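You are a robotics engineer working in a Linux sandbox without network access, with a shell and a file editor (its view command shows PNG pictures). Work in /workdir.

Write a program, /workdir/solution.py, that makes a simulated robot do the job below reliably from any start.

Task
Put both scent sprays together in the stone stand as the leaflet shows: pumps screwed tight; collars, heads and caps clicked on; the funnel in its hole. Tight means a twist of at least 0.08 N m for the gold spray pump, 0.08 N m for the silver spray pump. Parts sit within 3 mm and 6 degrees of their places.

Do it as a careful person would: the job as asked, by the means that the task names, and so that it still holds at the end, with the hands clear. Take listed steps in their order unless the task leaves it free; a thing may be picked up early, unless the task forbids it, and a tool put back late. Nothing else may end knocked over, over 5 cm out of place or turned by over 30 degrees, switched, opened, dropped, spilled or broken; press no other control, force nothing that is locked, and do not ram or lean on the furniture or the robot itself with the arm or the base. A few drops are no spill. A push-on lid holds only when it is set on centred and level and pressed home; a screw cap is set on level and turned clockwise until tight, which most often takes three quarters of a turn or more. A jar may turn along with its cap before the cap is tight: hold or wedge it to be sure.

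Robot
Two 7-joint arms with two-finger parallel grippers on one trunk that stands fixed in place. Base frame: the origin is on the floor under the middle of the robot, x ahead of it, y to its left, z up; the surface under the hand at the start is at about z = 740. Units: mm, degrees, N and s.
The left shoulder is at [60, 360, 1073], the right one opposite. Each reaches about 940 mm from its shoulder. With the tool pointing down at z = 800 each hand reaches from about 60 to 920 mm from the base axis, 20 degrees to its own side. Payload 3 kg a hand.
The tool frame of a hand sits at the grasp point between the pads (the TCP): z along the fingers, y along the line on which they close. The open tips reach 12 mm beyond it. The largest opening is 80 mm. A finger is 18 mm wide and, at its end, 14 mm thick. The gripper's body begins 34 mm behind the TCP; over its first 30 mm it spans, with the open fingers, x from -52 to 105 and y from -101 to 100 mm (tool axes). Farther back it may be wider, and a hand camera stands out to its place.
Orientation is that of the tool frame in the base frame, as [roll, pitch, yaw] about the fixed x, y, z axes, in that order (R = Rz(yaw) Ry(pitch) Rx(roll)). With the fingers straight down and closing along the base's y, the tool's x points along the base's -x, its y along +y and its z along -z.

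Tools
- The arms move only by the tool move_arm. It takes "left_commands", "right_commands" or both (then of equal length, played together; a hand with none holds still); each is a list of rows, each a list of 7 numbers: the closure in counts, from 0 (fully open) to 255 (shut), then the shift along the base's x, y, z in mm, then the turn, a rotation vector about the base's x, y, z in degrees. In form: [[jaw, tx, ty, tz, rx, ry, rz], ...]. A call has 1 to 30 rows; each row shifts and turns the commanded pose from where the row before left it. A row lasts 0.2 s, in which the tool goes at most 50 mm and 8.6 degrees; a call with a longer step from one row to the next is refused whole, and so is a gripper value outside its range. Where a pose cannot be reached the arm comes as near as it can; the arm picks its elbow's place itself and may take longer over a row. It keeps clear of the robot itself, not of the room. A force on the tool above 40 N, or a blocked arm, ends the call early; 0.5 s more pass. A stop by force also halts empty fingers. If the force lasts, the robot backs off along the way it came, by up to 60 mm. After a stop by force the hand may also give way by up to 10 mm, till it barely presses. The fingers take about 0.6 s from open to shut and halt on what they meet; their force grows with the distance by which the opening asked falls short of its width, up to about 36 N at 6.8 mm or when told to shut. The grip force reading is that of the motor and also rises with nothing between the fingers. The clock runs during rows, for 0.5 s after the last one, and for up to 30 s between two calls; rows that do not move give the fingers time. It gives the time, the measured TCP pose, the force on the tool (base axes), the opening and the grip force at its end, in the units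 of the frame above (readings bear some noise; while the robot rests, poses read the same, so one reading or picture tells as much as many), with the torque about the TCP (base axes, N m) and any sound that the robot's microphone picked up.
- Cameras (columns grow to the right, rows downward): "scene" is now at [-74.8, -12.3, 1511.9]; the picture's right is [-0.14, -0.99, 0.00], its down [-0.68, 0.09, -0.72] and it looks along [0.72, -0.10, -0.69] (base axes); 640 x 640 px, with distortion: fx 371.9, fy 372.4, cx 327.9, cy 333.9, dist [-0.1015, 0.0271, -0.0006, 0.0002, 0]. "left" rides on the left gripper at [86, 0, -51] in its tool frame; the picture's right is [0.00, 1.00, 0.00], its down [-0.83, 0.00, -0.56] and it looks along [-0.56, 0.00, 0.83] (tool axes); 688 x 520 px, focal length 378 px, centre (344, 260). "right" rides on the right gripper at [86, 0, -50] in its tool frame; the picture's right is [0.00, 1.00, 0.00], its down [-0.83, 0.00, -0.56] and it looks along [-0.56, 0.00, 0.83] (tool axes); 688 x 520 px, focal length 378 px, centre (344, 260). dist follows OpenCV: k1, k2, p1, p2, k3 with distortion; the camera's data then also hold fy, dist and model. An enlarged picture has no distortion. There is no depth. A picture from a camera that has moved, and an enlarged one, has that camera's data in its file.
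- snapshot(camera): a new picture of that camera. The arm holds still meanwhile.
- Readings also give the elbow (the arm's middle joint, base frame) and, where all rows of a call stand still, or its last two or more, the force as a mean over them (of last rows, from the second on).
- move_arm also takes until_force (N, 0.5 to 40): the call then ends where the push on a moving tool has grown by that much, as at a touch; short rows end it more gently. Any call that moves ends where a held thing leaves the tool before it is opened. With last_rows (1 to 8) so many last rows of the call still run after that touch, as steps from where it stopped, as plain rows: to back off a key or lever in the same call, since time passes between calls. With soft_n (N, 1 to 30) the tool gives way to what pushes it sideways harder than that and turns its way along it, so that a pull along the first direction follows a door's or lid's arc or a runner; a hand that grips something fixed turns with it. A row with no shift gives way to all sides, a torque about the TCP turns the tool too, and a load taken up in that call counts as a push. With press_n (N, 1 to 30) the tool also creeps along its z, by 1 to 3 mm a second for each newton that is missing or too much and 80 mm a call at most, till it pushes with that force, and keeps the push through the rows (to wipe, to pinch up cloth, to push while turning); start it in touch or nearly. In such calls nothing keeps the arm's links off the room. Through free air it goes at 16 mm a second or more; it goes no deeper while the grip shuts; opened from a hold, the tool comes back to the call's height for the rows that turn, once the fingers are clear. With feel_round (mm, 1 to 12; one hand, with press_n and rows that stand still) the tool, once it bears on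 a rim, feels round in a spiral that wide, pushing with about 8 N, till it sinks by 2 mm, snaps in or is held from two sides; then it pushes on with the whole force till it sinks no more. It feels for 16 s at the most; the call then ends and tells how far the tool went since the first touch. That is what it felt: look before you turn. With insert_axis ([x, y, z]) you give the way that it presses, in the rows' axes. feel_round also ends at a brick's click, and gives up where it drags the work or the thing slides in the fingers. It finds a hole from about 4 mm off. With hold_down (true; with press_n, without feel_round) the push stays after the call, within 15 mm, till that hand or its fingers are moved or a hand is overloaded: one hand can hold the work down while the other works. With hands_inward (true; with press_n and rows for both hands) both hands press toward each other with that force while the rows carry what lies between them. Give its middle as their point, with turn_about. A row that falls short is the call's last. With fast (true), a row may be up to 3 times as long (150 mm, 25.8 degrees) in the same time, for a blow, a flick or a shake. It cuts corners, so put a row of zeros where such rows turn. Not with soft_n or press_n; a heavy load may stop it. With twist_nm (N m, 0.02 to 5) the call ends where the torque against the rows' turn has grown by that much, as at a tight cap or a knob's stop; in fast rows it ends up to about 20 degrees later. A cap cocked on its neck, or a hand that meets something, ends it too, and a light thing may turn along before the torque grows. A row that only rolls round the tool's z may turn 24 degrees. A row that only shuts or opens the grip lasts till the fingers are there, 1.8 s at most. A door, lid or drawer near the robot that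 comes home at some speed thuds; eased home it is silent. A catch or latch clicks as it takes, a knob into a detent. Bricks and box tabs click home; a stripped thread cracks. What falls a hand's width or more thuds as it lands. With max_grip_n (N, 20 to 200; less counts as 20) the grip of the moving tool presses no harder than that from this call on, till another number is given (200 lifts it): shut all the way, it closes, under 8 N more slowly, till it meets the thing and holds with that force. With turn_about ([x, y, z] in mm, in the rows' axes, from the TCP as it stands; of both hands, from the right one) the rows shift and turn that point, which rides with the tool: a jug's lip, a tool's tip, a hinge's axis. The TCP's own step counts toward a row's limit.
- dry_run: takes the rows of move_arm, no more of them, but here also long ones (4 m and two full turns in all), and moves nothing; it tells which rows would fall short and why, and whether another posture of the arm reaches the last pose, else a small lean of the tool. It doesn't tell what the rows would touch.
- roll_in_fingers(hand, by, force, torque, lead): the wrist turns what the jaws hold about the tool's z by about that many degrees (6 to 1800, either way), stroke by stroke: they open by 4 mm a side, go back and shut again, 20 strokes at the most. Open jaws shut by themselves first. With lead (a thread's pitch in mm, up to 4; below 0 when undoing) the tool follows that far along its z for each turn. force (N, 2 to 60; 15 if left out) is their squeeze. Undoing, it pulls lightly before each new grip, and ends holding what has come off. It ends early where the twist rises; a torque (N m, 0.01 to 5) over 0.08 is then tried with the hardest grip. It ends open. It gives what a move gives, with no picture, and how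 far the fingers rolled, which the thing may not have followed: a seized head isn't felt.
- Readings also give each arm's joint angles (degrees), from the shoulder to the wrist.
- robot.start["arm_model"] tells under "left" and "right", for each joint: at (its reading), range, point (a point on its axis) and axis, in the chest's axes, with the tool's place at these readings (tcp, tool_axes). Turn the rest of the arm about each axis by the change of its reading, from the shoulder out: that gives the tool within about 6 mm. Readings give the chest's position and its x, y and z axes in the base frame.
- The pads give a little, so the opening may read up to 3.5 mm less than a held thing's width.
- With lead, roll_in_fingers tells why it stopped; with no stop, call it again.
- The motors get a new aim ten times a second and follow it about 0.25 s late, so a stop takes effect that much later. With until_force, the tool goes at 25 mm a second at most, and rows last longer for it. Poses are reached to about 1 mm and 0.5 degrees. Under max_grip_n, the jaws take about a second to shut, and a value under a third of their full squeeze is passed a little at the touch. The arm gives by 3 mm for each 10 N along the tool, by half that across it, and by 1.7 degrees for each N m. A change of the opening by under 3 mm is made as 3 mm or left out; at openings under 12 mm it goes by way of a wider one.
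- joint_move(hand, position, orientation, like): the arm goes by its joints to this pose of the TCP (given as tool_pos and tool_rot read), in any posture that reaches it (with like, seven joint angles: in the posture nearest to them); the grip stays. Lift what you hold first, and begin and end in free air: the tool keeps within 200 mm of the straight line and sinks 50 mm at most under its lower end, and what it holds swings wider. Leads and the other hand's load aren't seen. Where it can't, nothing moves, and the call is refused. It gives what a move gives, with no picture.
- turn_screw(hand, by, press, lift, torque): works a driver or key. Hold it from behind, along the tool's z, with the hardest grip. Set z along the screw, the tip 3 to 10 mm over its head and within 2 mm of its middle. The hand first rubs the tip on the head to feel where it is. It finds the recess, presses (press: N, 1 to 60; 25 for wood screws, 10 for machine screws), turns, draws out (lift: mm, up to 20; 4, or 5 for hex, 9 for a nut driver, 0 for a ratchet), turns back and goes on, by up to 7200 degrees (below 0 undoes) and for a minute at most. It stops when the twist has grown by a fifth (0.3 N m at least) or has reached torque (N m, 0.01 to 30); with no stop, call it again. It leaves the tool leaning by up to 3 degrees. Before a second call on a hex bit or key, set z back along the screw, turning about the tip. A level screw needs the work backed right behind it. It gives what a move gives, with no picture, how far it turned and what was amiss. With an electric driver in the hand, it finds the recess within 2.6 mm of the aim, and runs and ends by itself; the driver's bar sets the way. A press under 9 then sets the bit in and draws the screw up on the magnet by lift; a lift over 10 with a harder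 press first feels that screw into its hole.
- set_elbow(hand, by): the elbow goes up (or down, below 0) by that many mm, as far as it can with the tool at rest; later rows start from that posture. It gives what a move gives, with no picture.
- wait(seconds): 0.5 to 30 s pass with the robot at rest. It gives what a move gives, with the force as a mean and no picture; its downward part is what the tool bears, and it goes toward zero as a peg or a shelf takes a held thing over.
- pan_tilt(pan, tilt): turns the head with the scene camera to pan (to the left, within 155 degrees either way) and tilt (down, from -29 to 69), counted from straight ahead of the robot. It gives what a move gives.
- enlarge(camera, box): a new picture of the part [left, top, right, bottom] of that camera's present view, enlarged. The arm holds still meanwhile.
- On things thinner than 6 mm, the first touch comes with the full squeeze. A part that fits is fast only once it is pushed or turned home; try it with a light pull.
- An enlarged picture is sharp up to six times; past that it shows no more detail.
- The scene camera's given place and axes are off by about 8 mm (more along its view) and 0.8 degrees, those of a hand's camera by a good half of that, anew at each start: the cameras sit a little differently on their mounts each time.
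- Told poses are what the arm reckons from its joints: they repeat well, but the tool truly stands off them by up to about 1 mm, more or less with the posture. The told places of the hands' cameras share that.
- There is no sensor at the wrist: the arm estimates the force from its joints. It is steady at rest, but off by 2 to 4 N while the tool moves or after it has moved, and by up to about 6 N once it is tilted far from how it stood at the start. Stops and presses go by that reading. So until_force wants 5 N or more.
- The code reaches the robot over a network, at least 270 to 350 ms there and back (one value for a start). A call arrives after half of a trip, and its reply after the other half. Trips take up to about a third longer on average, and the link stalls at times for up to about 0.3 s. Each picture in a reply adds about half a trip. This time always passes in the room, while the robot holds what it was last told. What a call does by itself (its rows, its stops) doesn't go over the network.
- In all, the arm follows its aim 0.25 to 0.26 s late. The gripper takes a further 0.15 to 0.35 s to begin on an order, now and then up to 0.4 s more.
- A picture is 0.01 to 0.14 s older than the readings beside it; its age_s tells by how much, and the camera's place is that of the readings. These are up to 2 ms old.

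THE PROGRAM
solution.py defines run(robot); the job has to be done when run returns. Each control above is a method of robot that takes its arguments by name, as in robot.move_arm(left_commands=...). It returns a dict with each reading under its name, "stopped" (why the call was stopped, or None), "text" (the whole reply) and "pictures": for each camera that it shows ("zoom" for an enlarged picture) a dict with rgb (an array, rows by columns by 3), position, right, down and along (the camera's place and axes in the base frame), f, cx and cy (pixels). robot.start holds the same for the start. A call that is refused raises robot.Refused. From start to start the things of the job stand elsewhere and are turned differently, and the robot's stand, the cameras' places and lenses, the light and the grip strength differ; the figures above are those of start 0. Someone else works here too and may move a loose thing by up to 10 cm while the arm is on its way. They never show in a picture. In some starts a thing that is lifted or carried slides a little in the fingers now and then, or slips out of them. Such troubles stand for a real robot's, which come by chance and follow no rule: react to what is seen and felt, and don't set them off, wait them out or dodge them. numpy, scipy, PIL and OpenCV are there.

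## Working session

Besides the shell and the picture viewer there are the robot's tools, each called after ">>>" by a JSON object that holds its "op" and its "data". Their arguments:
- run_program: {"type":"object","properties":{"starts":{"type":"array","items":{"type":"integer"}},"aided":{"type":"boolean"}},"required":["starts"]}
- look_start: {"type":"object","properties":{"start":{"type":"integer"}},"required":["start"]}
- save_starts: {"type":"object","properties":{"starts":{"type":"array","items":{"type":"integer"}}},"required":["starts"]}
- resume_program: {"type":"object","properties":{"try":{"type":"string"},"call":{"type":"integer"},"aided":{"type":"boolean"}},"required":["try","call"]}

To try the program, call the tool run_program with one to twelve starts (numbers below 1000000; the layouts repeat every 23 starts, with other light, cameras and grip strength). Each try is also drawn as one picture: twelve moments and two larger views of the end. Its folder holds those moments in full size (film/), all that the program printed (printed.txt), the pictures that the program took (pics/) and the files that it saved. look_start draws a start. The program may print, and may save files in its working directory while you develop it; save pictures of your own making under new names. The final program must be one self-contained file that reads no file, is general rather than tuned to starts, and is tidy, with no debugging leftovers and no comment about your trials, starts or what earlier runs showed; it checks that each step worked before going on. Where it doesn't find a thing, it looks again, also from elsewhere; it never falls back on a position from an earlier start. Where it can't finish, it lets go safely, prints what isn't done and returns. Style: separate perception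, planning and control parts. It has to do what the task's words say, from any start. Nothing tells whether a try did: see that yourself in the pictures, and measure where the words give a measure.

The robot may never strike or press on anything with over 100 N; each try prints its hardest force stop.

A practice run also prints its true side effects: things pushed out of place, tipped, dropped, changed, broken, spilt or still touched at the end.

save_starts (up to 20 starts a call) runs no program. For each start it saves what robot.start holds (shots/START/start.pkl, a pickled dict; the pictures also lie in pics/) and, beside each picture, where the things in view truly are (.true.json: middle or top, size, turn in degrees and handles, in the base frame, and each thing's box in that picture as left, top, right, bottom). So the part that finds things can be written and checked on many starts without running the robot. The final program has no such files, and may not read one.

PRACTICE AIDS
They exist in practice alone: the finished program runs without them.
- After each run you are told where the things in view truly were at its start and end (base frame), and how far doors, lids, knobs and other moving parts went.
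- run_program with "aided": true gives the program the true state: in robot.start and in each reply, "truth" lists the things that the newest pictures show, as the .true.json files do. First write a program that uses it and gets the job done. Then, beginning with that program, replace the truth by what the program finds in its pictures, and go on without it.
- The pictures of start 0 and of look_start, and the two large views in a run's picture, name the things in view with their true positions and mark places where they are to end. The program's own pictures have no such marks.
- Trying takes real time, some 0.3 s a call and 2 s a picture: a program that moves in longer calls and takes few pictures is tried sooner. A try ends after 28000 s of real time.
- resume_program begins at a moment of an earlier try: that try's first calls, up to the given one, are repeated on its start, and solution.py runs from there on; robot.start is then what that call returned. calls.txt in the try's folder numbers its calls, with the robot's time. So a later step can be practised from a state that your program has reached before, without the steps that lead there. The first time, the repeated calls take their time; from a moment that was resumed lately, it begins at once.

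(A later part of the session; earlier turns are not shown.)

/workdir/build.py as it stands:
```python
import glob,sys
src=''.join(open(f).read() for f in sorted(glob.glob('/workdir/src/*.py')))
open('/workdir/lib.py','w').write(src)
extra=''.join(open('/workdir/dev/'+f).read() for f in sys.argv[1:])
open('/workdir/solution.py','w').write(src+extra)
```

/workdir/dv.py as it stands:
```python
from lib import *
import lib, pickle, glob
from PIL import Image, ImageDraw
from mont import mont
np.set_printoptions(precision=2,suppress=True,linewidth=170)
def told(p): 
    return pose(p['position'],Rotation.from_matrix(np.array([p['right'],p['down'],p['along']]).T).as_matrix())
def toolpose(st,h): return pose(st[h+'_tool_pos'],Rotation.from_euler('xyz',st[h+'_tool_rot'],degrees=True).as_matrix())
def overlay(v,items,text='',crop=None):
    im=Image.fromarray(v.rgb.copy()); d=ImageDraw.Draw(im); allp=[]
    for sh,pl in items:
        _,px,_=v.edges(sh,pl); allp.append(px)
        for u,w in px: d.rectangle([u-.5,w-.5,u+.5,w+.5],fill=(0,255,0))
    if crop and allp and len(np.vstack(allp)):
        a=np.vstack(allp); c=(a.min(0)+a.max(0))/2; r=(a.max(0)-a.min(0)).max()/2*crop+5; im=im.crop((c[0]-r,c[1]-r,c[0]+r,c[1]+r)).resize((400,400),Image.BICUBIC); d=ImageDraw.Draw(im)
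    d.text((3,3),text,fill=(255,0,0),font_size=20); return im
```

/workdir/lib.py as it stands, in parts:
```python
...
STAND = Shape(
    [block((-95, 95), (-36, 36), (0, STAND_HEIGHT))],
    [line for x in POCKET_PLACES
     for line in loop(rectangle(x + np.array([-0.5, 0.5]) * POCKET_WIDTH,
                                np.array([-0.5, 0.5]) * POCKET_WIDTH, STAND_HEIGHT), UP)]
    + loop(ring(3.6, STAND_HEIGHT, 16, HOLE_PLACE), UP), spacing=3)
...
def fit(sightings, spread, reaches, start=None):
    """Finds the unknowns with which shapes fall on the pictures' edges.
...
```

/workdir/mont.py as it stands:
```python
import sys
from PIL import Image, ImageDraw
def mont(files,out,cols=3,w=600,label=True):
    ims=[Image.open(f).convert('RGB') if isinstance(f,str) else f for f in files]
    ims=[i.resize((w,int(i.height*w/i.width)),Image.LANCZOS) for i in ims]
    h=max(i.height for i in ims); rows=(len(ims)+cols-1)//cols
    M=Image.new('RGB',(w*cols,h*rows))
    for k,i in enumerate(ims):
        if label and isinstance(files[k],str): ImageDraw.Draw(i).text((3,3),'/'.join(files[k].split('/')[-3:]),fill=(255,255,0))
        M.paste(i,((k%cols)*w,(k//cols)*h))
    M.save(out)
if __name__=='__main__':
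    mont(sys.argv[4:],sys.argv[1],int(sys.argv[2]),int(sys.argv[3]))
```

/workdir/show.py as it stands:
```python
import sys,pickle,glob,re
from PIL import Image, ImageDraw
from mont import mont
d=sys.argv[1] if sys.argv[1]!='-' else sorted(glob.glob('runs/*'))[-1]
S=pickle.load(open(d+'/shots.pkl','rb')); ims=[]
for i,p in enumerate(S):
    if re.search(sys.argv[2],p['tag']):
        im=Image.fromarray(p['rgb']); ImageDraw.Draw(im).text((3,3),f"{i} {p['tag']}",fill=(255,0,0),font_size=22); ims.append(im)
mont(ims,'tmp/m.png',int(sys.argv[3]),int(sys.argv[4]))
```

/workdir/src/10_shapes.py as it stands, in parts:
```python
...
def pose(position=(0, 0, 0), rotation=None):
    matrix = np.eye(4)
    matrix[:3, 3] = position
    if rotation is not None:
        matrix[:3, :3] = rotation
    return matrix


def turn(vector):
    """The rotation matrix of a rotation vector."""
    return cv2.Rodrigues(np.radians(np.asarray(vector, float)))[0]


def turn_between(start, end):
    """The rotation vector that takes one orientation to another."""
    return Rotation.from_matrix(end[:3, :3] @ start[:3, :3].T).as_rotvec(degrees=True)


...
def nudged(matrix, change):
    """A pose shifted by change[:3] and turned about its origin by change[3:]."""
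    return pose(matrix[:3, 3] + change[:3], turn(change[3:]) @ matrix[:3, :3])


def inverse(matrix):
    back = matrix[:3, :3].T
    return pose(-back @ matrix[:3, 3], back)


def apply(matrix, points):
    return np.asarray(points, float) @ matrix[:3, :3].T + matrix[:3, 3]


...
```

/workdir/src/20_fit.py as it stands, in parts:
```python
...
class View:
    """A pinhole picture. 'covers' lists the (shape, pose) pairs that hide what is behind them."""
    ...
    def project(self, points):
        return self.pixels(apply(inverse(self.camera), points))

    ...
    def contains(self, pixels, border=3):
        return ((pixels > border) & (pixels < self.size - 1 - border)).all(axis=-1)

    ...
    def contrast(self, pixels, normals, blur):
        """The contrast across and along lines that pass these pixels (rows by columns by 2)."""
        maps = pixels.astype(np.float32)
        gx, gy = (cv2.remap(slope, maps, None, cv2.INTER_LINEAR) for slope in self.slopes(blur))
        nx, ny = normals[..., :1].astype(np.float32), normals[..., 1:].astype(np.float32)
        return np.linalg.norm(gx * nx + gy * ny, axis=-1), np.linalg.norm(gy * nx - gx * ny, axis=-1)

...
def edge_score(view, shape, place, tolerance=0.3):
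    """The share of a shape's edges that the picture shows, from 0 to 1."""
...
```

```bash
cd /workdir && python3 -c "
import pickle
S=pickle.load(open('runs/013_start0/shots.pkl','rb'))
for i,p in enumerate(S): print(i,p['tag'],p['cam'],p['rgb'].shape,round(p['f']),p['state'][p['cam']+'_tool_pos'],p['state'][p['cam']+'_tool_rot'],p['state'][p['cam']+'_gripper_width'])
" | cut -c1-140; python3 show.py runs/013_start0 'leaflet|rack' 4 490
```

```text
0 fingers left (520, 688, 3) 378 [449.9, 330.3, 900.1] [179.8, -24.9, -179.9] 79.9
1 finger left (520, 688, 3) 1312 [449.9, 330.3, 900.1] [179.8, -24.9, -179.9] 79.9
2 finger left (520, 688, 3) 1312 [449.9, 330.3, 900.1] [179.8, -24.9, -179.9] 79.9
3 fingers left (520, 688, 3) 378 [449.8, 330.3, 900.1] [179.9, -24.9, -179.9] 49.9
4 finger left (520, 688, 3) 1308 [449.8, 330.3, 900.1] [179.9, -24.9, -179.9] 49.9
5 finger left (520, 688, 3) 1308 [449.8, 330.3, 900.1] [179.9, -24.9, -179.9] 49.9
6 fingers left (520, 688, 3) 378 [449.9, 330.3, 900.1] [179.9, -24.9, -179.9] 24.0
7 finger left (520, 688, 3) 1312 [449.9, 330.3, 900.1] [179.9, -24.9, -179.9] 24.0
8 finger left (520, 688, 3) 1312 [449.9, 330.3, 900.1] [179.9, -24.9, -179.9] 24.0
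9 stand left (520, 688, 3) 378 [460.5, 112.5, 908.2] [179.7, -0.1, -80.1] 79.9
10 stand left (520, 688, 3) 378 [449.4, 114.4, 908.6] [179.9, -0.3, -120.1] 79.9
11 stand left (520, 688, 3) 378 [380.3, 84.4, 914.4] [-179.9, 20.1, -150.1] 79.9
12 stand left (520, 688, 3) 378 [505.3, 145.2, 890.9] [179.9, -25.1, -160.5] 79.9
13 stand left (520, 688, 3) 378 [413.6, 144.3, 971.5] [179.9, 0.1, 159.9] 79.9
14 stand left (520, 688, 3) 378 [455.6, 129.5, 882.1] [-179.9, 0.0, 149.9] 79.9
15 stand left (520, 688, 3) 378 [426.1, 182.0, 906.7] [179.7, 15.2, 119.4] 79.9
16 stand left (520, 688, 3) 378 [459.8, 143.1, 909.1] [180.0, 0.0, 79.9] 79.9
17 stand left (520, 688, 3) 378 [448.6, 77.8, 899.6] [179.7, -25.2, 80.0] 79.9
18 stand left (520, 688, 3) 378 [470.7, 135.8, 908.7] [179.6, -0.2, 29.6] 79.9
19 collar:gold collar left (520, 688, 3) 2003 [723.3, 205.2, 852.7] [180.0, 0.0, 129.5] 79.9
20 collar:gold collar left (520, 688, 3) 2066 [765.5, 212.2, 846.0] [-179.0, -22.7, 174.6] 79.9
21 collar:gold collar left (520, 688, 3) 2028 [675.3, 211.5, 848.2] [176.5, 27.3, 174.3] 79.9
22 collar:gold collar left (520, 688, 3) 2003 [718.4, 216.8, 854.1] [178.6, 2.1, -135.1] 79.9
23 collar:gold collar left (520, 688, 3) 1987 [713.2, 221.1, 853.9] [177.8, 12.0, 84.7] 79.9
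24 flacon:blue flacon left (520, 688, 3) 1192 [644.1, 64.6, 924.7] [179.0, 2.2, 125.1] 79.9
25 flacon:blue flacon left (520, 688, 3) 1185 [703.1, 57.3, 915.0] [-179.3, -22.5, 174.7] 79.9
26 flacon:blue flacon left (520, 688, 3) 1207 [579.5, 56.6, 906.1] [176.3, 27.2, 174.3] 79.9
27 flacon:blue flacon left (520, 688, 3) 1189 [644.4, 47.8, 923.9] [178.6, 2.5, -134.9] 79.9
28 flacon:blue flacon left (520, 688, 3) 1183 [652.1, 93.3, 920.9] [177.9, 12.4, 84.9] 79.9
29 head:silver spray head left (520, 688, 3) 2225 [745.2, 96.2, 855.6] [178.7, 2.2, 125.2] 79.9
30 head:silver spray head left (520, 688, 3) 2225 [773.6, 101.0, 850.2] [-177.3, -12.4, 154.9] 79.9
31 head:silver spray head left (520, 688, 3) 2225 [684.0, 100.6, 853.5] [160.1, 32.6, 150.4] 79.9
32 head:silver spray head left (520, 688, 3) 2225 [726.4, 106.8, 859.8] [172.4, 10.3, -154.7] 79.9
33 head:silver spray head left (520, 688, 3) 2236 [720.8, 110.0, 859.9] [168.0, 19.2, 63.9] 79.9
34 fingers right (520, 688, 3) 378 [450.3, -330.8, 900.2] [-179.9, -24.9, -179.9] 79.9
35 finger right (520, 688, 3) 1312 [450.3, -330.8, 900.2] [-179.9, -24.9, -179.9] 79.9
36 finger right (520, 688, 3) 1312 [450.3, -330.8, 900.2] [-179.9, -24.9, -179.9] 79.9
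37 fingers right (520, 688, 3) 378 [450.4, -330.6, 900.4] [-179.9, -24.9, -179.9] 49.9
38 finger right (520, 688, 3) 1308 [450.4, -330.6, 900.4] [-179.9, -24.9, -179.9] 49.9
39 finger right (520, 688, 3) 1308 [450.4, -330.6, 900.4] [-179.9, -24.9, -179.9] 49.9
40 fingers right (520, 688, 3) 378 [450.4, -330.6, 900.4] [-179.9, -24.9, -179.9] 24.0
41 finger right (520, 688, 3) 1312 [450.4, -330.6, 900.4] [-179.9, -24.9, -179.9] 24.0
42 finger right (520, 688, 3) 1312 [450.4, -330.6, 900.4] [-179.9, -24.9, -179.9] 24.0
43 stand right (520, 688, 3) 378 [461.7, 140.0, 907.8] [-179.8, -0.2, 79.9] 79.9
44 stand right (520, 688, 3) 378 [449.8, 140.7, 908.4] [-179.8, 0.0, 120.1] 79.9
45 stand right (520, 688, 3) 378 [379.6, 170.6, 914.5] [179.9, 20.1, 150.2] 79.9
46 stand right (520, 688, 3) 378 [506.4, 108.7, 890.5] [179.9, -24.9, 160.0] 79.9
47 stand right (520, 688, 3) 378 [413.5, 111.0, 971.2] [-179.8, 0.0, -159.9] 79.9
48 stand right (520, 688, 3) 378 [455.3, 125.0, 881.8] [-179.9, -0.4, -150.0] 79.9
49 stand right (520, 688, 3) 378 [426.4, 73.3, 906.6] [-179.7, 15.1, -119.8] 79.9
50 stand right (520, 688, 3) 378 [460.0, 111.1, 907.9] [-179.9, -0.3, -79.9] 79.9
51 stand right (520, 688, 3) 378 [447.8, 177.5, 900.7] [180.0, -25.1, -80.0] 79.9
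52 stand right (520, 688, 3) 378 [470.7, 118.0, 908.2] [-179.8, 0.1, -30.0] 79.9
53 pump:silver spray pump right (520, 688, 3) 1054 [478.9, -81.7, 856.5] [-179.7, 0.0, 130.2] 79.9
54 pump:silver spray pump right (520, 688, 3) 1075 [525.6, -75.0, 845.1] [180.0, -25.3, -179.6] 79.9
55 pump:silver spray pump right (520, 688, 3) 1064 [436.4, -75.7, 850.6] [-179.9, 24.8, 179.9] 79.9
56 pump:silver spray pump right (520, 688, 3) 1067 [479.3, -69.7, 856.3] [-179.8, -0.1, -129.4] 79.9
57 pump:silver spray pump right (520, 688, 3) 1069 [474.0, -85.6, 856.4] [180.0, 10.1, -89.7] 79.9
58 flacon:pink flacon right (520, 688, 3) 1189 [557.1, -77.7, 923.5] [-180.0, -0.1, 130.2] 79.9
59 flacon:pink flacon right (520, 688, 3) 1192 [615.8, -86.0, 914.5] [180.0, -25.1, -179.6] 79.9
60 flacon:pink flacon right (520, 688, 3) 1200 [491.8, -85.7, 904.5] [-179.9, 25.0, -179.9] 79.9
61 flacon:pink flacon right (520, 688, 3) 1205 [557.2, -94.4, 923.5] [-180.0, 0.0, -129.6] 79.9
62 flacon:pink flacon right (520, 688, 3) 1200 [564.5, -122.0, 918.6] [-179.8, 9.9, -89.5] 79.9
63 cap:red flacon cap right (520, 688, 3) 1549 [671.9, -337.2, 864.1] [180.0, 0.1, 130.4] 79.9
64 cap:red flacon cap right (520, 688, 3) 1559 [718.6, -330.9, 851.0] [-179.9, -24.9, -179.5] 79.9
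65 cap:red flacon cap right (520, 688, 3) 1574 [627.8, -330.9, 858.2] [-179.8, 25.1, -179.4] 79.9
66 cap:red flacon cap right (520, 688, 3) 1568 [671.6, -325.0, 863.9] [179.8, 0.1, -129.6] 79.9
67 cap:red flacon cap right (520, 688, 3) 1574 [665.7, -341.4, 864.3] [-179.9, 10.2, -89.3] 79.9
68 cap:blue flacon cap right (520, 688, 3) 1549 [712.2, -150.5, 864.0] [-179.9, -0.1, 130.4] 79.9
69 cap:blue flacon cap right (520, 688, 3) 1549 [754.0, -146.0, 851.7] [-179.1, -22.4, 175.1] 79.9
70 cap:blue flacon cap right (520, 688, 3) 1587 [663.9, -146.2, 860.2] [176.6, 27.2, 175.0] 79.9
71 cap:blue flacon cap right (520, 688, 3) 1587 [706.4, -139.4, 865.7] [178.6, 2.3, -134.1] 79.9
72 cap:blue flacon cap right (520, 688, 3) 1568 [701.4, -155.7, 865.5] [178.1, 12.6, -94.4] 79.9
73 funnel:little funnel right (520, 688, 3) 2225 [722.3, -321.0, 948.1] [179.0, 2.4, 125.6] 79.9
74 funnel:little funnel right (520, 688, 3) 2236 [777.5, -328.8, 939.6] [-179.1, -21.7, 174.0] 79.9
75 funnel:little funnel right (520, 688, 3) 2236 [654.8, -329.0, 929.3] [175.8, 27.9, 173.3] 79.9
76 funnel:little funnel right (520, 688, 3) 2225 [719.4, -338.2, 947.2] [178.4, 3.3, -135.6] 79.9
77 funnel:little funnel right (520, 688, 3) 2236 [726.6, -365.7, 944.2] [177.4, 13.1, -95.9] 79.9
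78 rack right (520, 688, 3) 378 [688.2, -274.0, 971.7] [178.6, 3.3, 174.3] 79.9
79 rack right (520, 688, 3) 378 [697.5, -250.7, 972.2] [178.4, 3.2, 133.9] 79.9
80 rack right (520, 688, 3) 378 [671.3, -320.4, 962.1] [177.3, 13.3, -146.0] 79.9
81 rack right (520, 688, 3) 378 [773.5, -275.4, 968.7] [-179.5, -20.6, 175.0] 79.9
82 leaflet right (520, 688, 3) 378 [588.9, -106.4, 999.8] [176.3, 28.8, 174.9] 79.9
83 leaflet right (520, 688, 3) 378 [589.1, -305.5, 951.0] [175.5, 33.9, -155.6] 79.9
84 leaflet right (520, 688, 3) 378 [589.0, 43.8, 1000.7] [176.3, 28.9, 149.5] 79.9
85 leaflet right (520, 688, 3) 378 [668.4, -105.8, 1131.1] [178.2, 4.0, 175.4] 79.9
```

View /workdir/tmp/m.png

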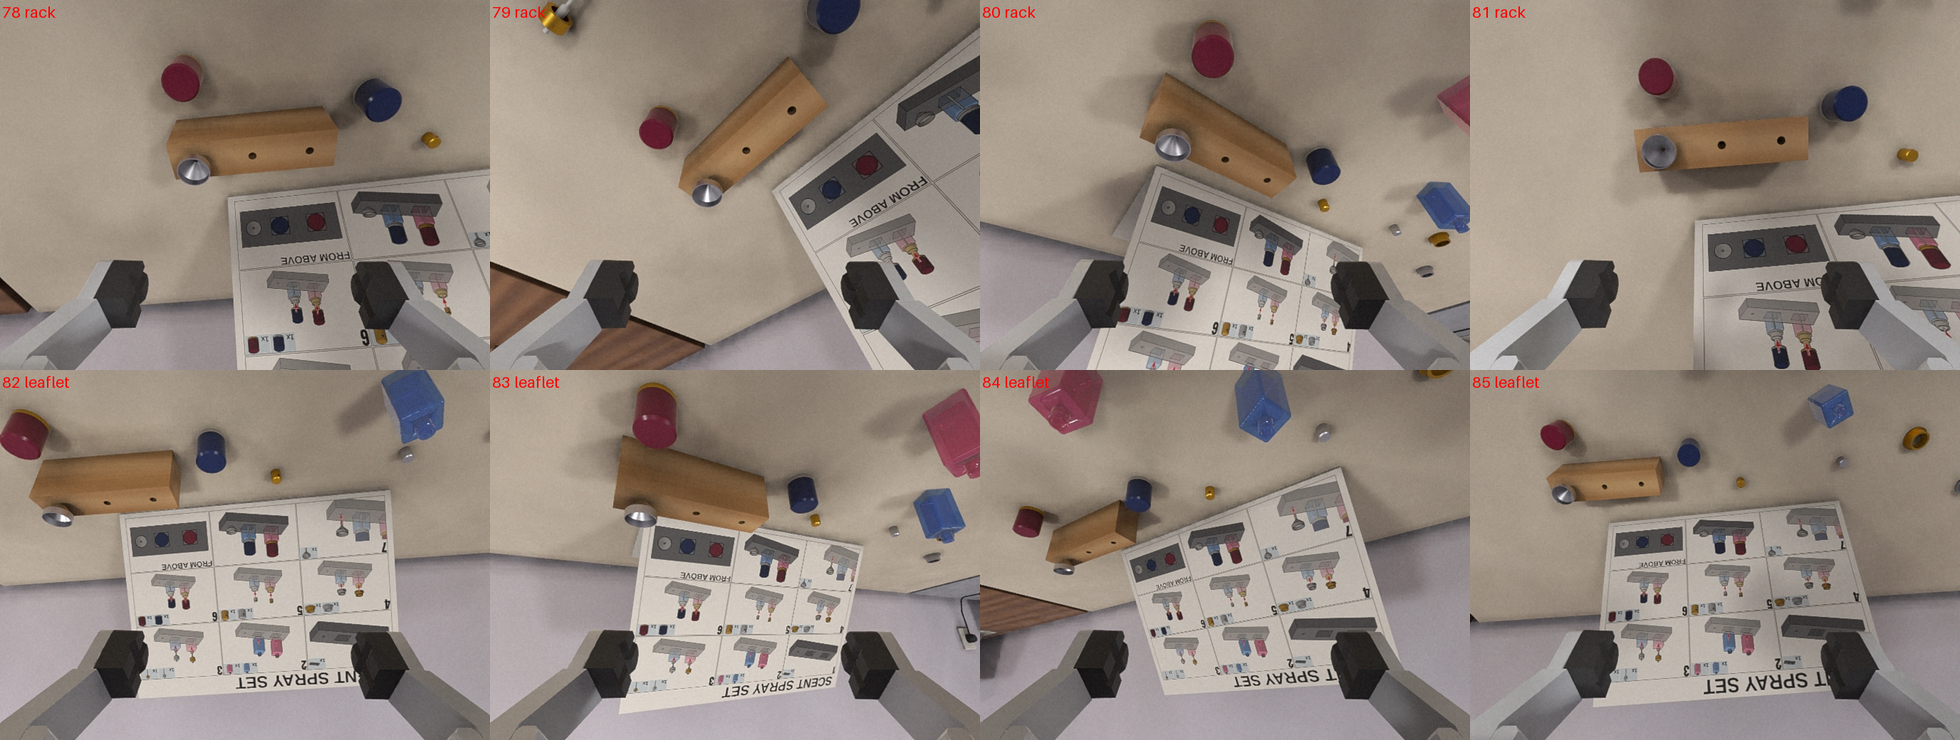

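View /workdir/start0/pics/000_scene.png

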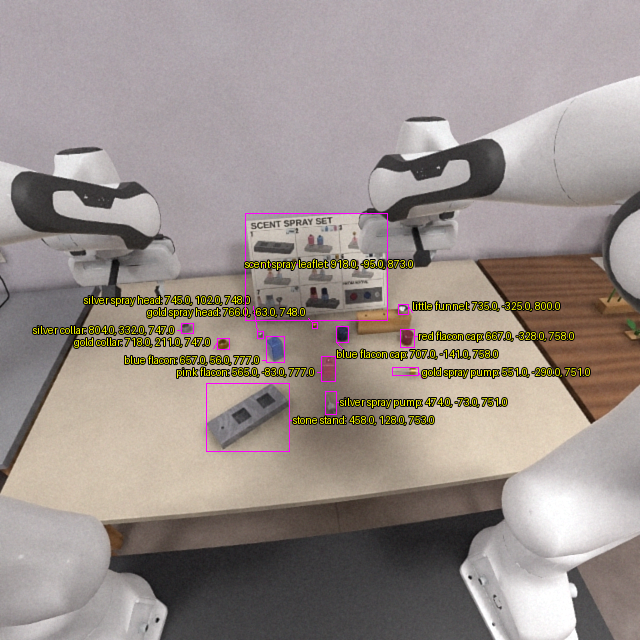

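```bash
cd /workdir && python3 build.py && cat > tmp/ba.py <<'E'
import sys; sys.path.insert(0,'.')
from dv import *
S=pickle.load(open('runs/013_start0/shots.pkl','rb'))
M0={h:inverse(toolpose(S[i]['state'],h))@told(S[i]) for h,i in(('left',9),('right',43))}
for h in M0:
    Ms=[inverse(toolpose(p['state'],h))@told(p) for p in S if p['cam']==h and p['tag'] in('stand','fingers')]
    M0[h]=pose(np.mean([m[:3,3] for m in Ms],0),Rotation.from_matrix([m[:3,:3] for m in Ms]).mean().as_matrix())
    print(h,M0[h][:3,3],Rotation.from_matrix(M0[h][:3,:3]).as_euler('xyz',degrees=True))
P0=pose([458,128,740],turn([0,0,124]))
out={}
for h in M0:
    ps=[p for p in S if p['cam']==h and p['tag']=='stand']
    sg=[]
    for k,p in enumerate(ps):
        T=toolpose(p['state'],h); 
        # average told camera with tool reading
        C=told(p); C2=T@M0[h]; C=nudged(C,np.r_[(C2[:3,3]-C[:3,3])/2,turn_between(C,C2)/2]); T=C@inverse(M0[h])
        v=View(p,C)
        def pl(x,T=T,C=C,k=k):
            Ct=nudged(T,x[12+6*k:18+6*k])@nudged(M0[h],x[:6]); return C@inverse(Ct)@nudged(P0,x[6:12])
        sg.append((v,STAND,pl))
    sp=[4,4,4,.6,.6,.6,5,5,1,.1,.1,2]+[.3,.3,.3,.06,.06,.06]*len(ps)
    x=fit(sg,sp,[8,6,4,3,2,1.5,1,1,1])
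    print(h,x[:6],x[6:12],[round(edge_score(v,sh,pl(x)),2) for v,sh,pl in sg]); print(x[12:].reshape(-1,6))
    out[h]=nudged(M0[h],x[:6])
    mont([overlay(v,[(sh,pl(x))]) for v,sh,pl in sg[:6]],f'tmp/ba_{h}.png',3,660)
pickle.dump((M0,out),open('tmp/mount0.pkl','wb'))
E
python3 tmp/ba.py
```

```text
left [ 85.34  -0.07 -50.09] [-34.23  -0.04  89.98]
right [ 86.31   0.63 -50.93] [-34.21  -0.04  90.11]
left [ 2.13 -2.47 -2.79  0.43 -0.4   0.01] [ 0.17 -0.58  0.2   0.   -0.11 -0.26] [0.73, 0.7, 0.76, 0.74, 0.67, 0.74, 0.73, 0.73, 0.73, 0.72]
[[ 0.01  0.15  0.28  0.    0.   -0.02]
 [ 0.02  0.1   0.19 -0.   -0.01  0.03]
 [-0.26 -0.1   0.26  0.02 -0.   -0.  ]
 [ 0.08  0.02 -0.16  0.01 -0.02  0.02]
 [-0.17  0.22 -0.13  0.03  0.02  0.01]
 [-0.12 -0.11 -0.22  0.01  0.02 -0.03]
 [-0.11 -0.43  0.2  -0.04  0.02  0.01]
 [ 0.17 -0.07 -0.13 -0.03  0.01 -0.01]
 [ 0.03  0.06 -0.24  0.    0.   -0.04]
 [ 0.35  0.14 -0.07  0.01 -0.02  0.01]]
right [-0.6  -2.79 -5.83  0.08  0.34 -0.37] [-0.67 -0.04 -0.    0.06 -0.08 -0.39] [0.74, 0.75, 0.67, 0.72, 0.72, 0.72, 0.73, 0.72, 0.73, 0.74]
[[ 0.22  0.17 -0.04  0.01  0.01  0.03]
 [ 0.17 -0.14  0.01 -0.01 -0.01 -0.02]
 [-0.03  0.12  0.33  0.02 -0.01  0.  ]
 [-0.03 -0.06 -0.04 -0.01 -0.   -0.01]
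 [-0.26 -0.15  0.21 -0.03  0.03 -0.  ]
 [ 0.18 -0.07 -0.19 -0.   -0.03  0.01]
 [-0.22 -0.09  0.09 -0.01  0.01  0.03]
 [ 0.01  0.08  0.06 -0.    0.   -0.02]
 [ 0.13 -0.07 -0.16  0.   -0.01 -0.  ]
 [-0.14  0.21 -0.26  0.    0.02  0.  ]]
```

View /workdir/tmp/ba_left.png

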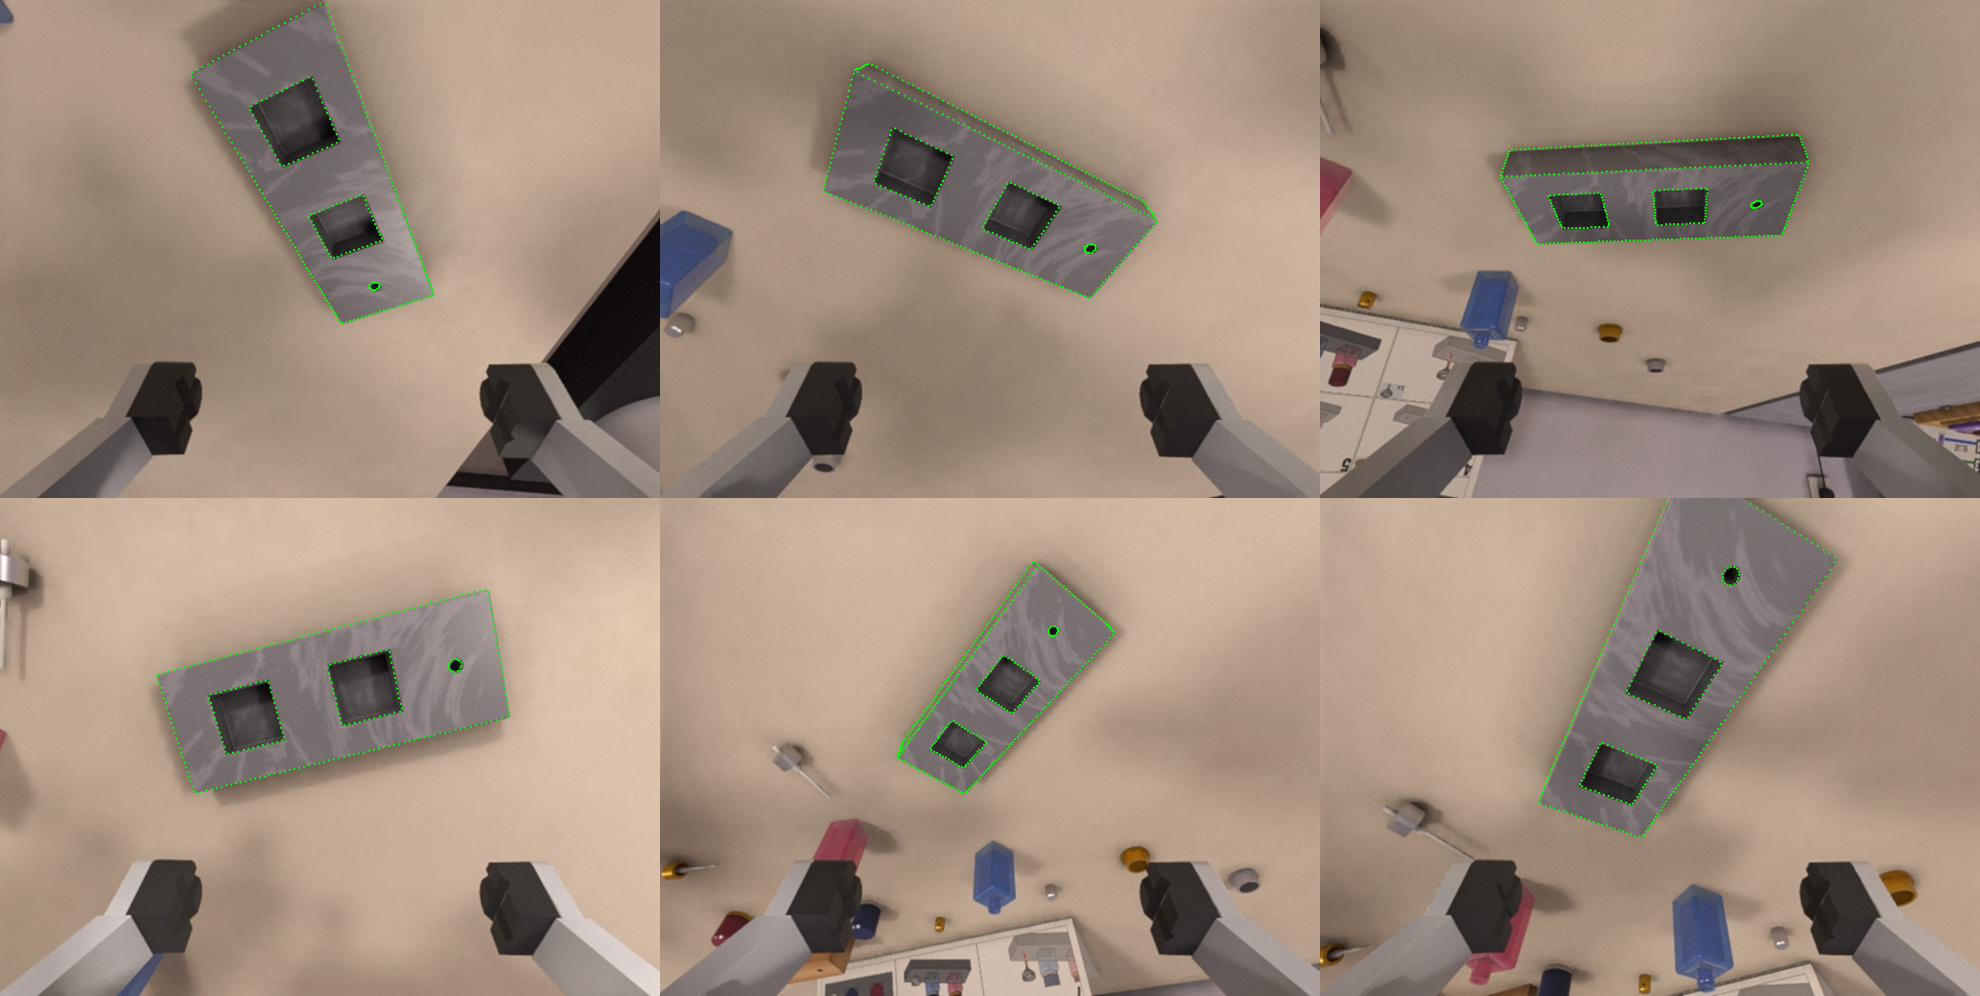

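```bash
cd /workdir && python3 - <<'E'
from dv import *
S=pickle.load(open('runs/013_start0/shots.pkl','rb'))
ims=[]
for i in (35,36,38,39,41,42):
    im=Image.fromarray((255*(S[i]['rgb']/255.)**0.6).astype(np.uint8)); d=ImageDraw.Draw(im)
    for u in range(0,688,100): d.line([u,0,u,8],fill=(255,0,0)); d.text((u+2,8),str(u),fill=(255,0,0))
    for u in range(0,520,100): d.line([0,u,8,u],fill=(255,0,0)); d.text((10,u),str(u),fill=(255,0,0))
    ims.append(im)
mont([ims[k] for k in (0,2,4,1,3,5)],'tmp/m.png',3,688)
E
```

```text
(no output)
```

View /workdir/tmp/m.png

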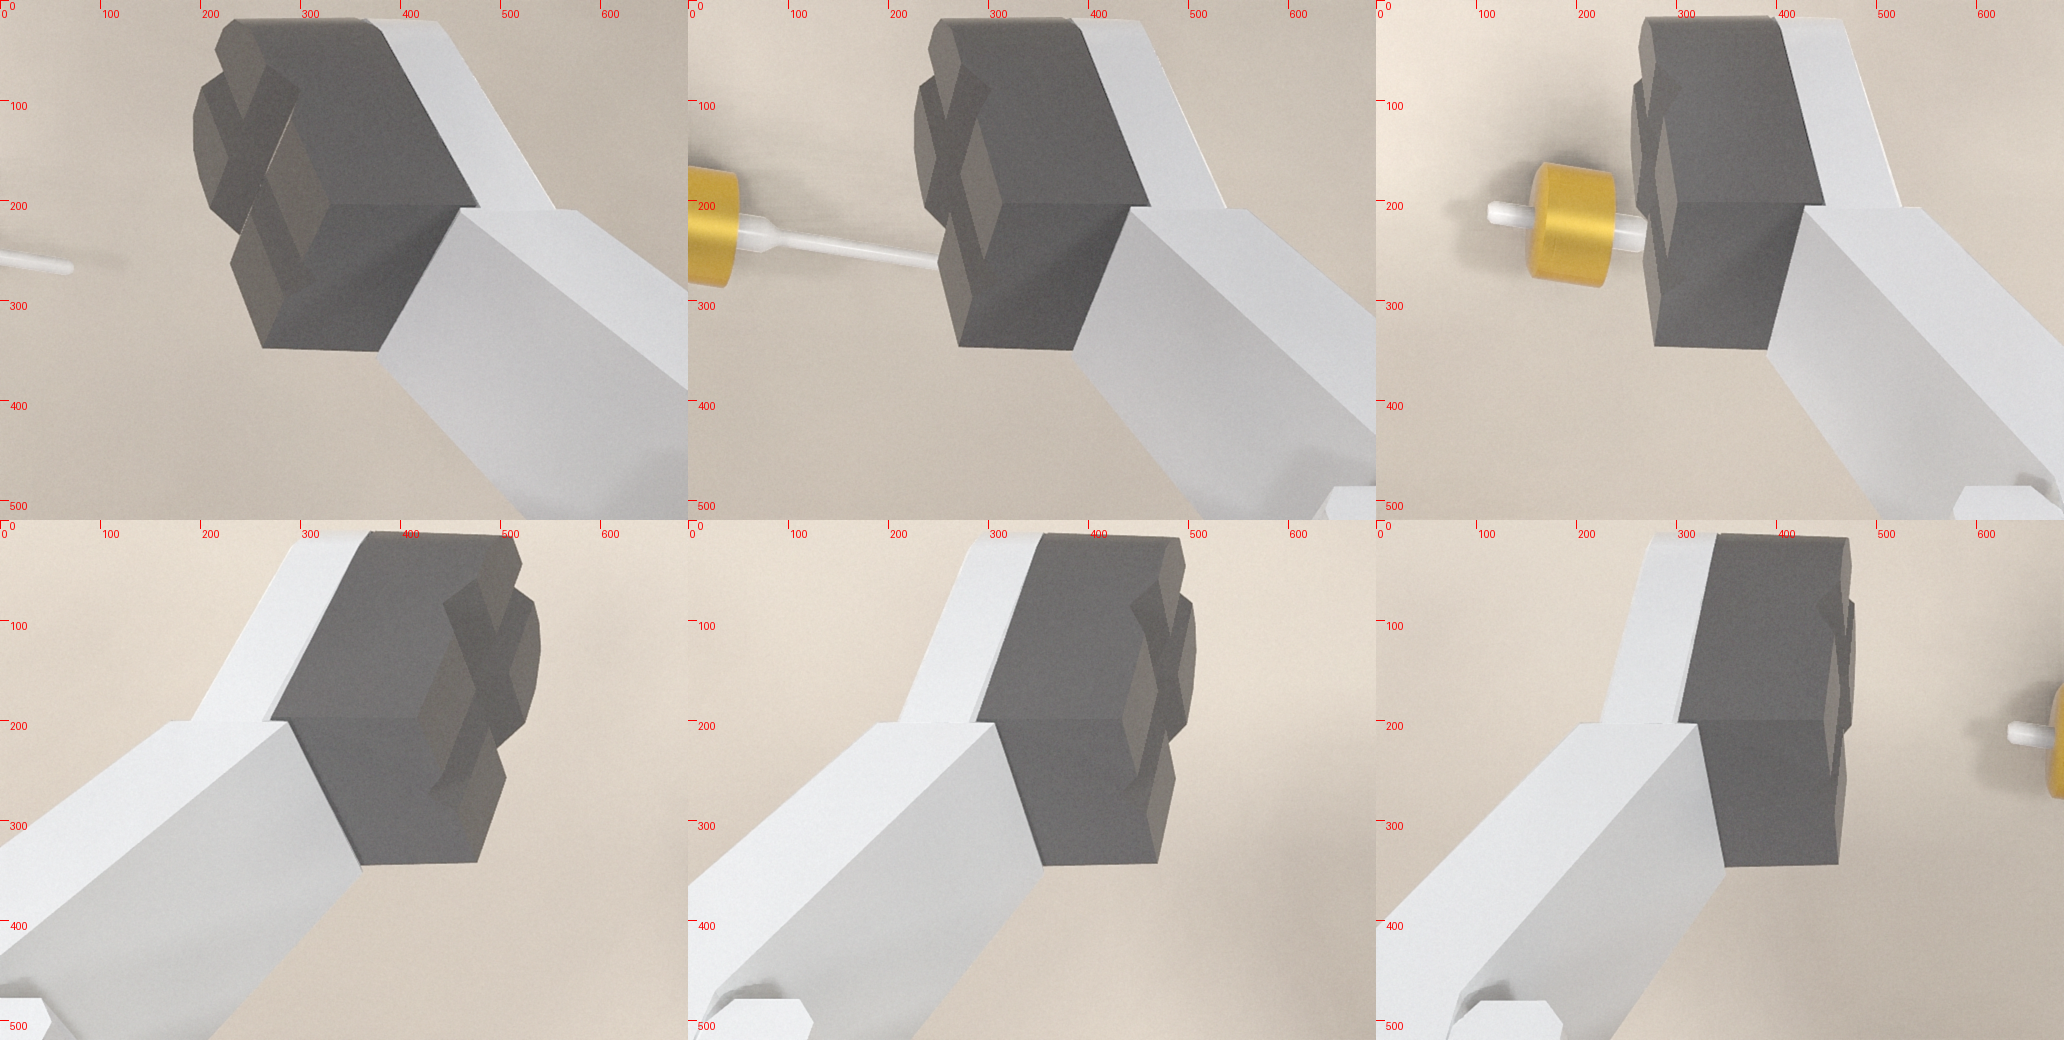

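```bash
cd /workdir && cat > tmp/fg.py <<'E'
import sys; sys.path.insert(0,'.')
from dv import *
S=pickle.load(open('runs/013_start0/shots.pkl','rb')); M0,M=pickle.load(open('tmp/mount0.pkl','rb'))
def rel(p,wide):  # zoom camera in wide camera frame
    return pose(rotation=(inverse(told(wide))@told(p))[:3,:3])
for i in (34,35,36,37,38,39,40,41,42): 
    print(i,S[i]['cx'],S[i]['cy'],S[i]['f'],S[i]['position'],turn_between(np.eye(4),inverse(told(S[34]))@told(S[i])))
V={i:View(S[i],M['right']@rel(S[i],S[w])) for i,w in((35,34),(36,34),(38,37),(39,37),(41,40),(42,40))}
pts=dict(A=[(262,348),(270,346),(278,345),(477,342),(469,343),(462,344)],
B=[(378,351),(385,350),(391,349),(362,345),(355,346),(349,347)],
C=[(477,207),(461,206),(448,205),(270,199),(288,201),(302,202)],
D=[(461,208),(443,207),(429,206),(288,201),(307,202),(321,203)],
E=[(380,30),(392,29),(403,28),(360,27),(348,28),(338,30)],
F=[(235,19),(253,18),(270,17),(512,16),(492,17),(472,17)],
G=[(365,18),(382,17),(397,16),(370,12),(355,13),(342,13)],
H=[(230,263),(250,262),(267,261),(507,257),(487,258),(470,259)],
I=[(576,210),(559,209),(544,207),(170,201),(189,203),(204,204)],
J=[(555,209),(538,208),(526,207),(191,201),(210,203),(224,204)],
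K=[(330,203),(314,202),(301,202),(417,198),(434,200),(447,201)])
for k,uv in pts.items():
    def res(x):
        r=[]
        for (i,s),px in zip(((35,1),(38,1),(41,1),(36,-1),(39,-1),(42,-1)),uv):
            w=S[i]['state']['right_gripper_width']; r+=list(V[i].project(np.array([x[0],s*(w/2+x[1]),x[2]]))-px)
        return r
    o=least_squares(res,[0,5,0]); print(k,o.x,np.round(o.fun,0))
E
python3 tmp/fg.py
```

```text
34 344.0 260.0 378.4 [ 393.4 -330.1  983. ] [0. 0. 0.]
35 -321.6 -353.6 1311.8 [ 393.4 -330.1  982.9] [0.   0.   0.01]
36 1009.6 -353.6 1311.8 [ 393.4 -330.1  982.9] [0.01 0.   0.01]
37 344.0 260.0 378.4 [ 393.4 -330.1  982.9] [0.01 0.   0.01]
38 -103.7 -351.9 1308.2 [ 393.4 -330.1  982.9] [0.01 0.   0.01]
39 791.7 -351.9 1308.2 [ 393.4 -330.1  982.9] [0.01 0.   0.01]
40 344.0 260.0 378.4 [ 393.4 -330.1  982.9] [0.01 0.   0.01]
41 84.0 -353.6 1311.8 [ 393.4 -330.1  982.9] [0.01 0.   0.01]
42 604.0 -353.6 1311.8 [ 393.4 -330.1  982.9] [0.01 0.   0.01]
A [-8.19  0.04 -6.63] [-0. -1. -1.  0. -1.  0. -1.  0.  0. -0. -1. -0.]
B [-7.77  8.01 -7.09] [-0. -0. -1. -0. -0.  0. -1.  0.  0. -0. -1. -0.]
C [ 9.28  9.32 -6.89] [ 0. -0. -2. -0. -1. -0. -1.  1. -1.  0. -1. -0.]
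D [ 9.6   7.99 -7.18] [-1. -0. -2. -0. -1. -0. -1.  0. -1.  0. -1. -0.]
E [9.21 9.37 7.17] [ 0.  1. -1.  2.  0.  2. -0. -1.  1. -1. -1. -3.]
F [ 7.12 -0.04  9.99] [-4.  0. -3.  1. -3.  1. -5. -1. -4. -1. -1. -1.]
G [8.43 9.47 9.11] [ 2. -0.  0.  0.  1. -0.  2. -0.  2.  0. -0.  0.]
H [-8.33  0.03 -0.13] [-0. -1. -1. -1. -0. -0. -1.  1.  0.  1. -1.  0.]
I [ 9.52 15.43 -7.22] [ 1. -1. -1. -0.  0.  1. -0.  1.  0. -0. -1. -0.]
J [ 9.24 14.29 -7.01] [ 0. -0. -1.  0. -2.  0.  0.  1. -1. -0. -1. -1.]
K [ 9.19  0.01 -6.67] [-0.  1. -1.  1. -1. -0. -0.  0. -0. -1. -0. -1.]
```

```bash
cd /workdir && cat >> tmp/fg.py <<'E'
ids=((35,1),(38,1),(41,1),(36,-1),(39,-1),(42,-1))
for k,st,uv in (('D',[9.6,8,-7.2],[(688,390),(688,435),(688,480),(0,435),(0,485),(85,470)]),('B',[-7.8,8,-7.1],[(528,520),(516,520),(507,520),(210,520),(220,520),(232,520)]),('I',[9.5,15.4,-7.2],[(688,290),(688,318),(688,340),(0,325),(0,366),(0,407)])):
    def res(x):
        r=[]
        for (i,s),px in zip(ids,uv):
            w=S[i]['state']['right_gripper_width']; a,b=V[i].project(np.array([[st[0],s*(w/2+st[1]),st[2]],[x[0],s*(w/2+x[1]),-30]])); t=(b-a)/np.linalg.norm(b-a); d=px-a; r.append(t[0]*d[1]-t[1]*d[0])
        return r
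    o=least_squares(res,[st[0],15]); print(k,o.x,np.round(o.fun,0))
E
python3 tmp/fg.py | tail -3
cat > tmp/fg2.py <<'E'
import sys; sys.path.insert(0,'.')
from dv import *
S=pickle.load(open('runs/013_start0/shots.pkl','rb')); M0,M=pickle.load(open('tmp/mount0.pkl','rb'))
L=np.array([[[-8.2,0.5,-6.65],[-7.8,7.5,-7.05]],[[-7,8,-7.1],[9,8,-7.2]],[[9.28,9.32,-6],[9.21,9.37,6.5]],[[8,1,9.5],[8.2,9,9.2]],[[-8.2,0.04,-6],[-8.3,0.03,-0.6]],
 [[9.6,8.2,-8],[10.8,14.5,-30]],[[-7.8,8.2,-8],[-9.2,14.5,-30]],[[9.5,15.8,-8],[10.8,24,-30]]],float)
exec(open('tmp/fg_L.py').read())
N=np.array([1,0,-1])/2**.5
pics=[(p,) for p in S if p['tag']=='finger']
def views(dm):
    out=[]
    for i,p in enumerate(S):
        if p['tag']=='finger':
            h=p['cam']; s=1 if p['cx']<344 else -1
            out.append((h,View(p,M[h]),s,p['state'][h+'_gripper_width']))
    return out
VS=views(0)
def line_pts(l,s,w,n=20):
    t=np.linspace(0,1,n)[:,None]; q=l[0]+t*(l[1]-l[0]); return np.column_stack([q[:,0],s*(q[:,1]+w/2),q[:,2]])
dm={'left':np.zeros(6),'right':np.zeros(6)}; L0=L.copy()
for it,reach in enumerate([1,.8,.5,.3,.3,.3]):
    obs=[]
    for h,v,s,w in VS:
        place=M[h]@inverse(nudged(M[h],dm[h]))
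        for j,l in enumerate(L):
            q=line_pts(l,s,w); px=v.project(apply(place,q)); t=px[-1]-px[0]; t/=np.linalg.norm(t); n=np.array([t[1],-t[0]])
            steps=np.linspace(-1,1,41)*reach*13
            ac,al=v.contrast(px[:,None]+steps[:,None]*n,np.tile(n,(len(px),1,1)),1.4)
            for k in range(len(px)):
                b=ac[k,1:-1].argmax()+1
                if v.contains(px[k],8) and ac[k,b]>0.04 and ac[k,b]>=ac[k,b-1] and ac[k,b]>=ac[k,b+1]:
                    sh=.5*(ac[k,b-1]-ac[k,b+1])/(ac[k,b-1]-2*ac[k,b]+ac[k,b+1]-1e-9)
                    obs.append((h=='right',VS.index((h,v,s,w)),s,w,j,k/19,*(px[k]+n*(steps[b]+sh*(steps[1]-steps[0]))),*n))
    O=np.array(obs); vi=O[:,1].astype(int); j=O[:,4].astype(int)
    F=np.array([v.focal for _,v,_,_ in VS])[vi]; Cc=np.array([v.centre for _,v,_,_ in VS])[vi]
    def res(x):
        Lx=x[12:].reshape(L.shape); q=Lx[j,0]+O[:,5:6]*(Lx[j,1]-Lx[j,0]); q=np.column_stack([q[:,0],O[:,2]*(q[:,1]+O[:,3]/2),q[:,2]])
        c=np.where(O[:,:1]>0,apply(inverse(nudged(M['right'],x[6:12])),q),apply(inverse(nudged(M['left'],x[:6])),q))
        r=((Cc+F[:,None]*c[:,:2]/c[:,2:]-O[:,6:8])*O[:,8:10]).sum(1)
        r=np.sign(r)*np.sqrt(2*(np.sqrt(1+(r/.5)**2)-1))*.5
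        sym=[(Lx[2,:,0].mean()+Lx[4,:,0].mean())*100]
        return np.r_[r,x[:12]/np.tile([.3,.3,.3,.05,.05,.05],2)*3,(Lx-L0).ravel()/1.,sym]
    o=least_squares(res,np.r_[dm['left'],dm['right'],L.ravel()]); dm={'left':o.x[:6],'right':o.x[6:12]}; L=o.x[12:].reshape(L.shape)
    r=o.fun[:len(O)]; print(len(O),r.std(),dm)
for k in range(len(L)): print(L[k].round(2).tolist(),(j==k).sum(),r[j==k].std().round(2),[round(r[(j==k)&(O[:,2]==s)].mean(),2) for s in(1,-1)])
pickle.dump({h:nudged(M[h],dm[h]) for h in M},open('tmp/mount0f.pkl','wb'))
E
echo > tmp/fg_L.py
```

```text
D [10.93 21.68] [ 2.  1. -3. -1.  5. -5.]
B [-11.91  21.55] [-0.  0.  1. -1.  2.  0.]
I [12.16 28.5 ] [ 1.  1. -4.  1. -2. -1.]
```

```bash
cd /workdir && echo "L[5]=[[9.6,8.6,-8.2],[10.9,21.7,-30]]; L[6]=[[-8,8.6,-8.1],[-11.9,21.55,-30]]; L[7]=[[9.6,16,-8.2],[12.16,28.5,-30]]" > tmp/fg_L.py && python3 tmp/fg2.py
```

```text
1505 0.4118808402578888 {'left': array([-0.35, -0.01,  0.11, -0.06, -0.01,  0.03]), 'right': array([-0.47, -0.06, -0.1 ,  0.  , -0.01, -0.03])}
1503 0.42328816287868465 {'left': array([-0.35, -0.01,  0.11, -0.06, -0.01,  0.02]), 'right': array([-0.46, -0.06, -0.1 ,  0.  , -0.01, -0.03])}
1505 0.415614893392569 {'left': array([-0.35, -0.01,  0.12, -0.06, -0.01,  0.02]), 'right': array([-0.46, -0.06, -0.1 ,  0.  , -0.01, -0.03])}
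1505 0.42263407027922817 {'left': array([-0.34, -0.01,  0.12, -0.06, -0.01,  0.02]), 'right': array([-0.46, -0.06, -0.1 ,  0.  , -0.01, -0.03])}
1505 0.42439756129030587 {'left': array([-0.34, -0.01,  0.12, -0.06, -0.01,  0.02]), 'right': array([-0.46, -0.06, -0.1 ,  0.  , -0.01, -0.03])}
1505 0.4252576872458246 {'left': array([-0.34, -0.01,  0.12, -0.06, -0.01,  0.02]), 'right': array([-0.45, -0.06, -0.1 ,  0.  , -0.01, -0.03])}
[[-8.47, 0.49, -6.86], [-8.76, 7.47, -6.9]] 240 0.23 [np.float64(-0.08), np.float64(-0.08)]
[[-7.0, 7.96, -7.29], [9.0, 7.97, -7.28]] 240 0.31 [np.float64(-0.08), np.float64(-0.07)]
[[8.73, 9.42, -6.03], [8.76, 9.42, 6.47]] 240 0.58 [np.float64(0.03), np.float64(0.05)]
[[7.27, 1.03, 9.39], [7.6, 9.02, 9.32]] 240 0.47 [np.float64(0.08), np.float64(0.07)]
[[-8.77, 0.09, -6.39], [-8.71, -0.0, -0.99]] 240 0.33 [np.float64(0.02), np.float64(0.02)]
[[9.21, 8.44, -8.32], [10.88, 21.22, -30.28]] 141 0.59 [np.float64(-0.12), np.float64(-0.16)]
[[-8.77, 8.33, -8.17], [-11.5, 21.52, -30.07]] 81 0.3 [np.float64(0.12), np.float64(0.1)]
[[9.0, 16.15, -8.19], [11.51, 28.37, -30.14]] 83 0.4 [np.float64(0.05), np.float64(0.02)]
```

```bash
cd /workdir && python3 - <<'E'
from dv import *
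S=pickle.load(open('runs/013_start0/shots.pkl','rb'))
ims=[Image.fromarray((255*(S[i]['rgb']/255.)**0.8).astype(np.uint8)) for i in (21,20,26,31,55,56,65,70,75)]
mont(ims,'tmp/m.png',3,660)
E
```

```text
(no output)
```

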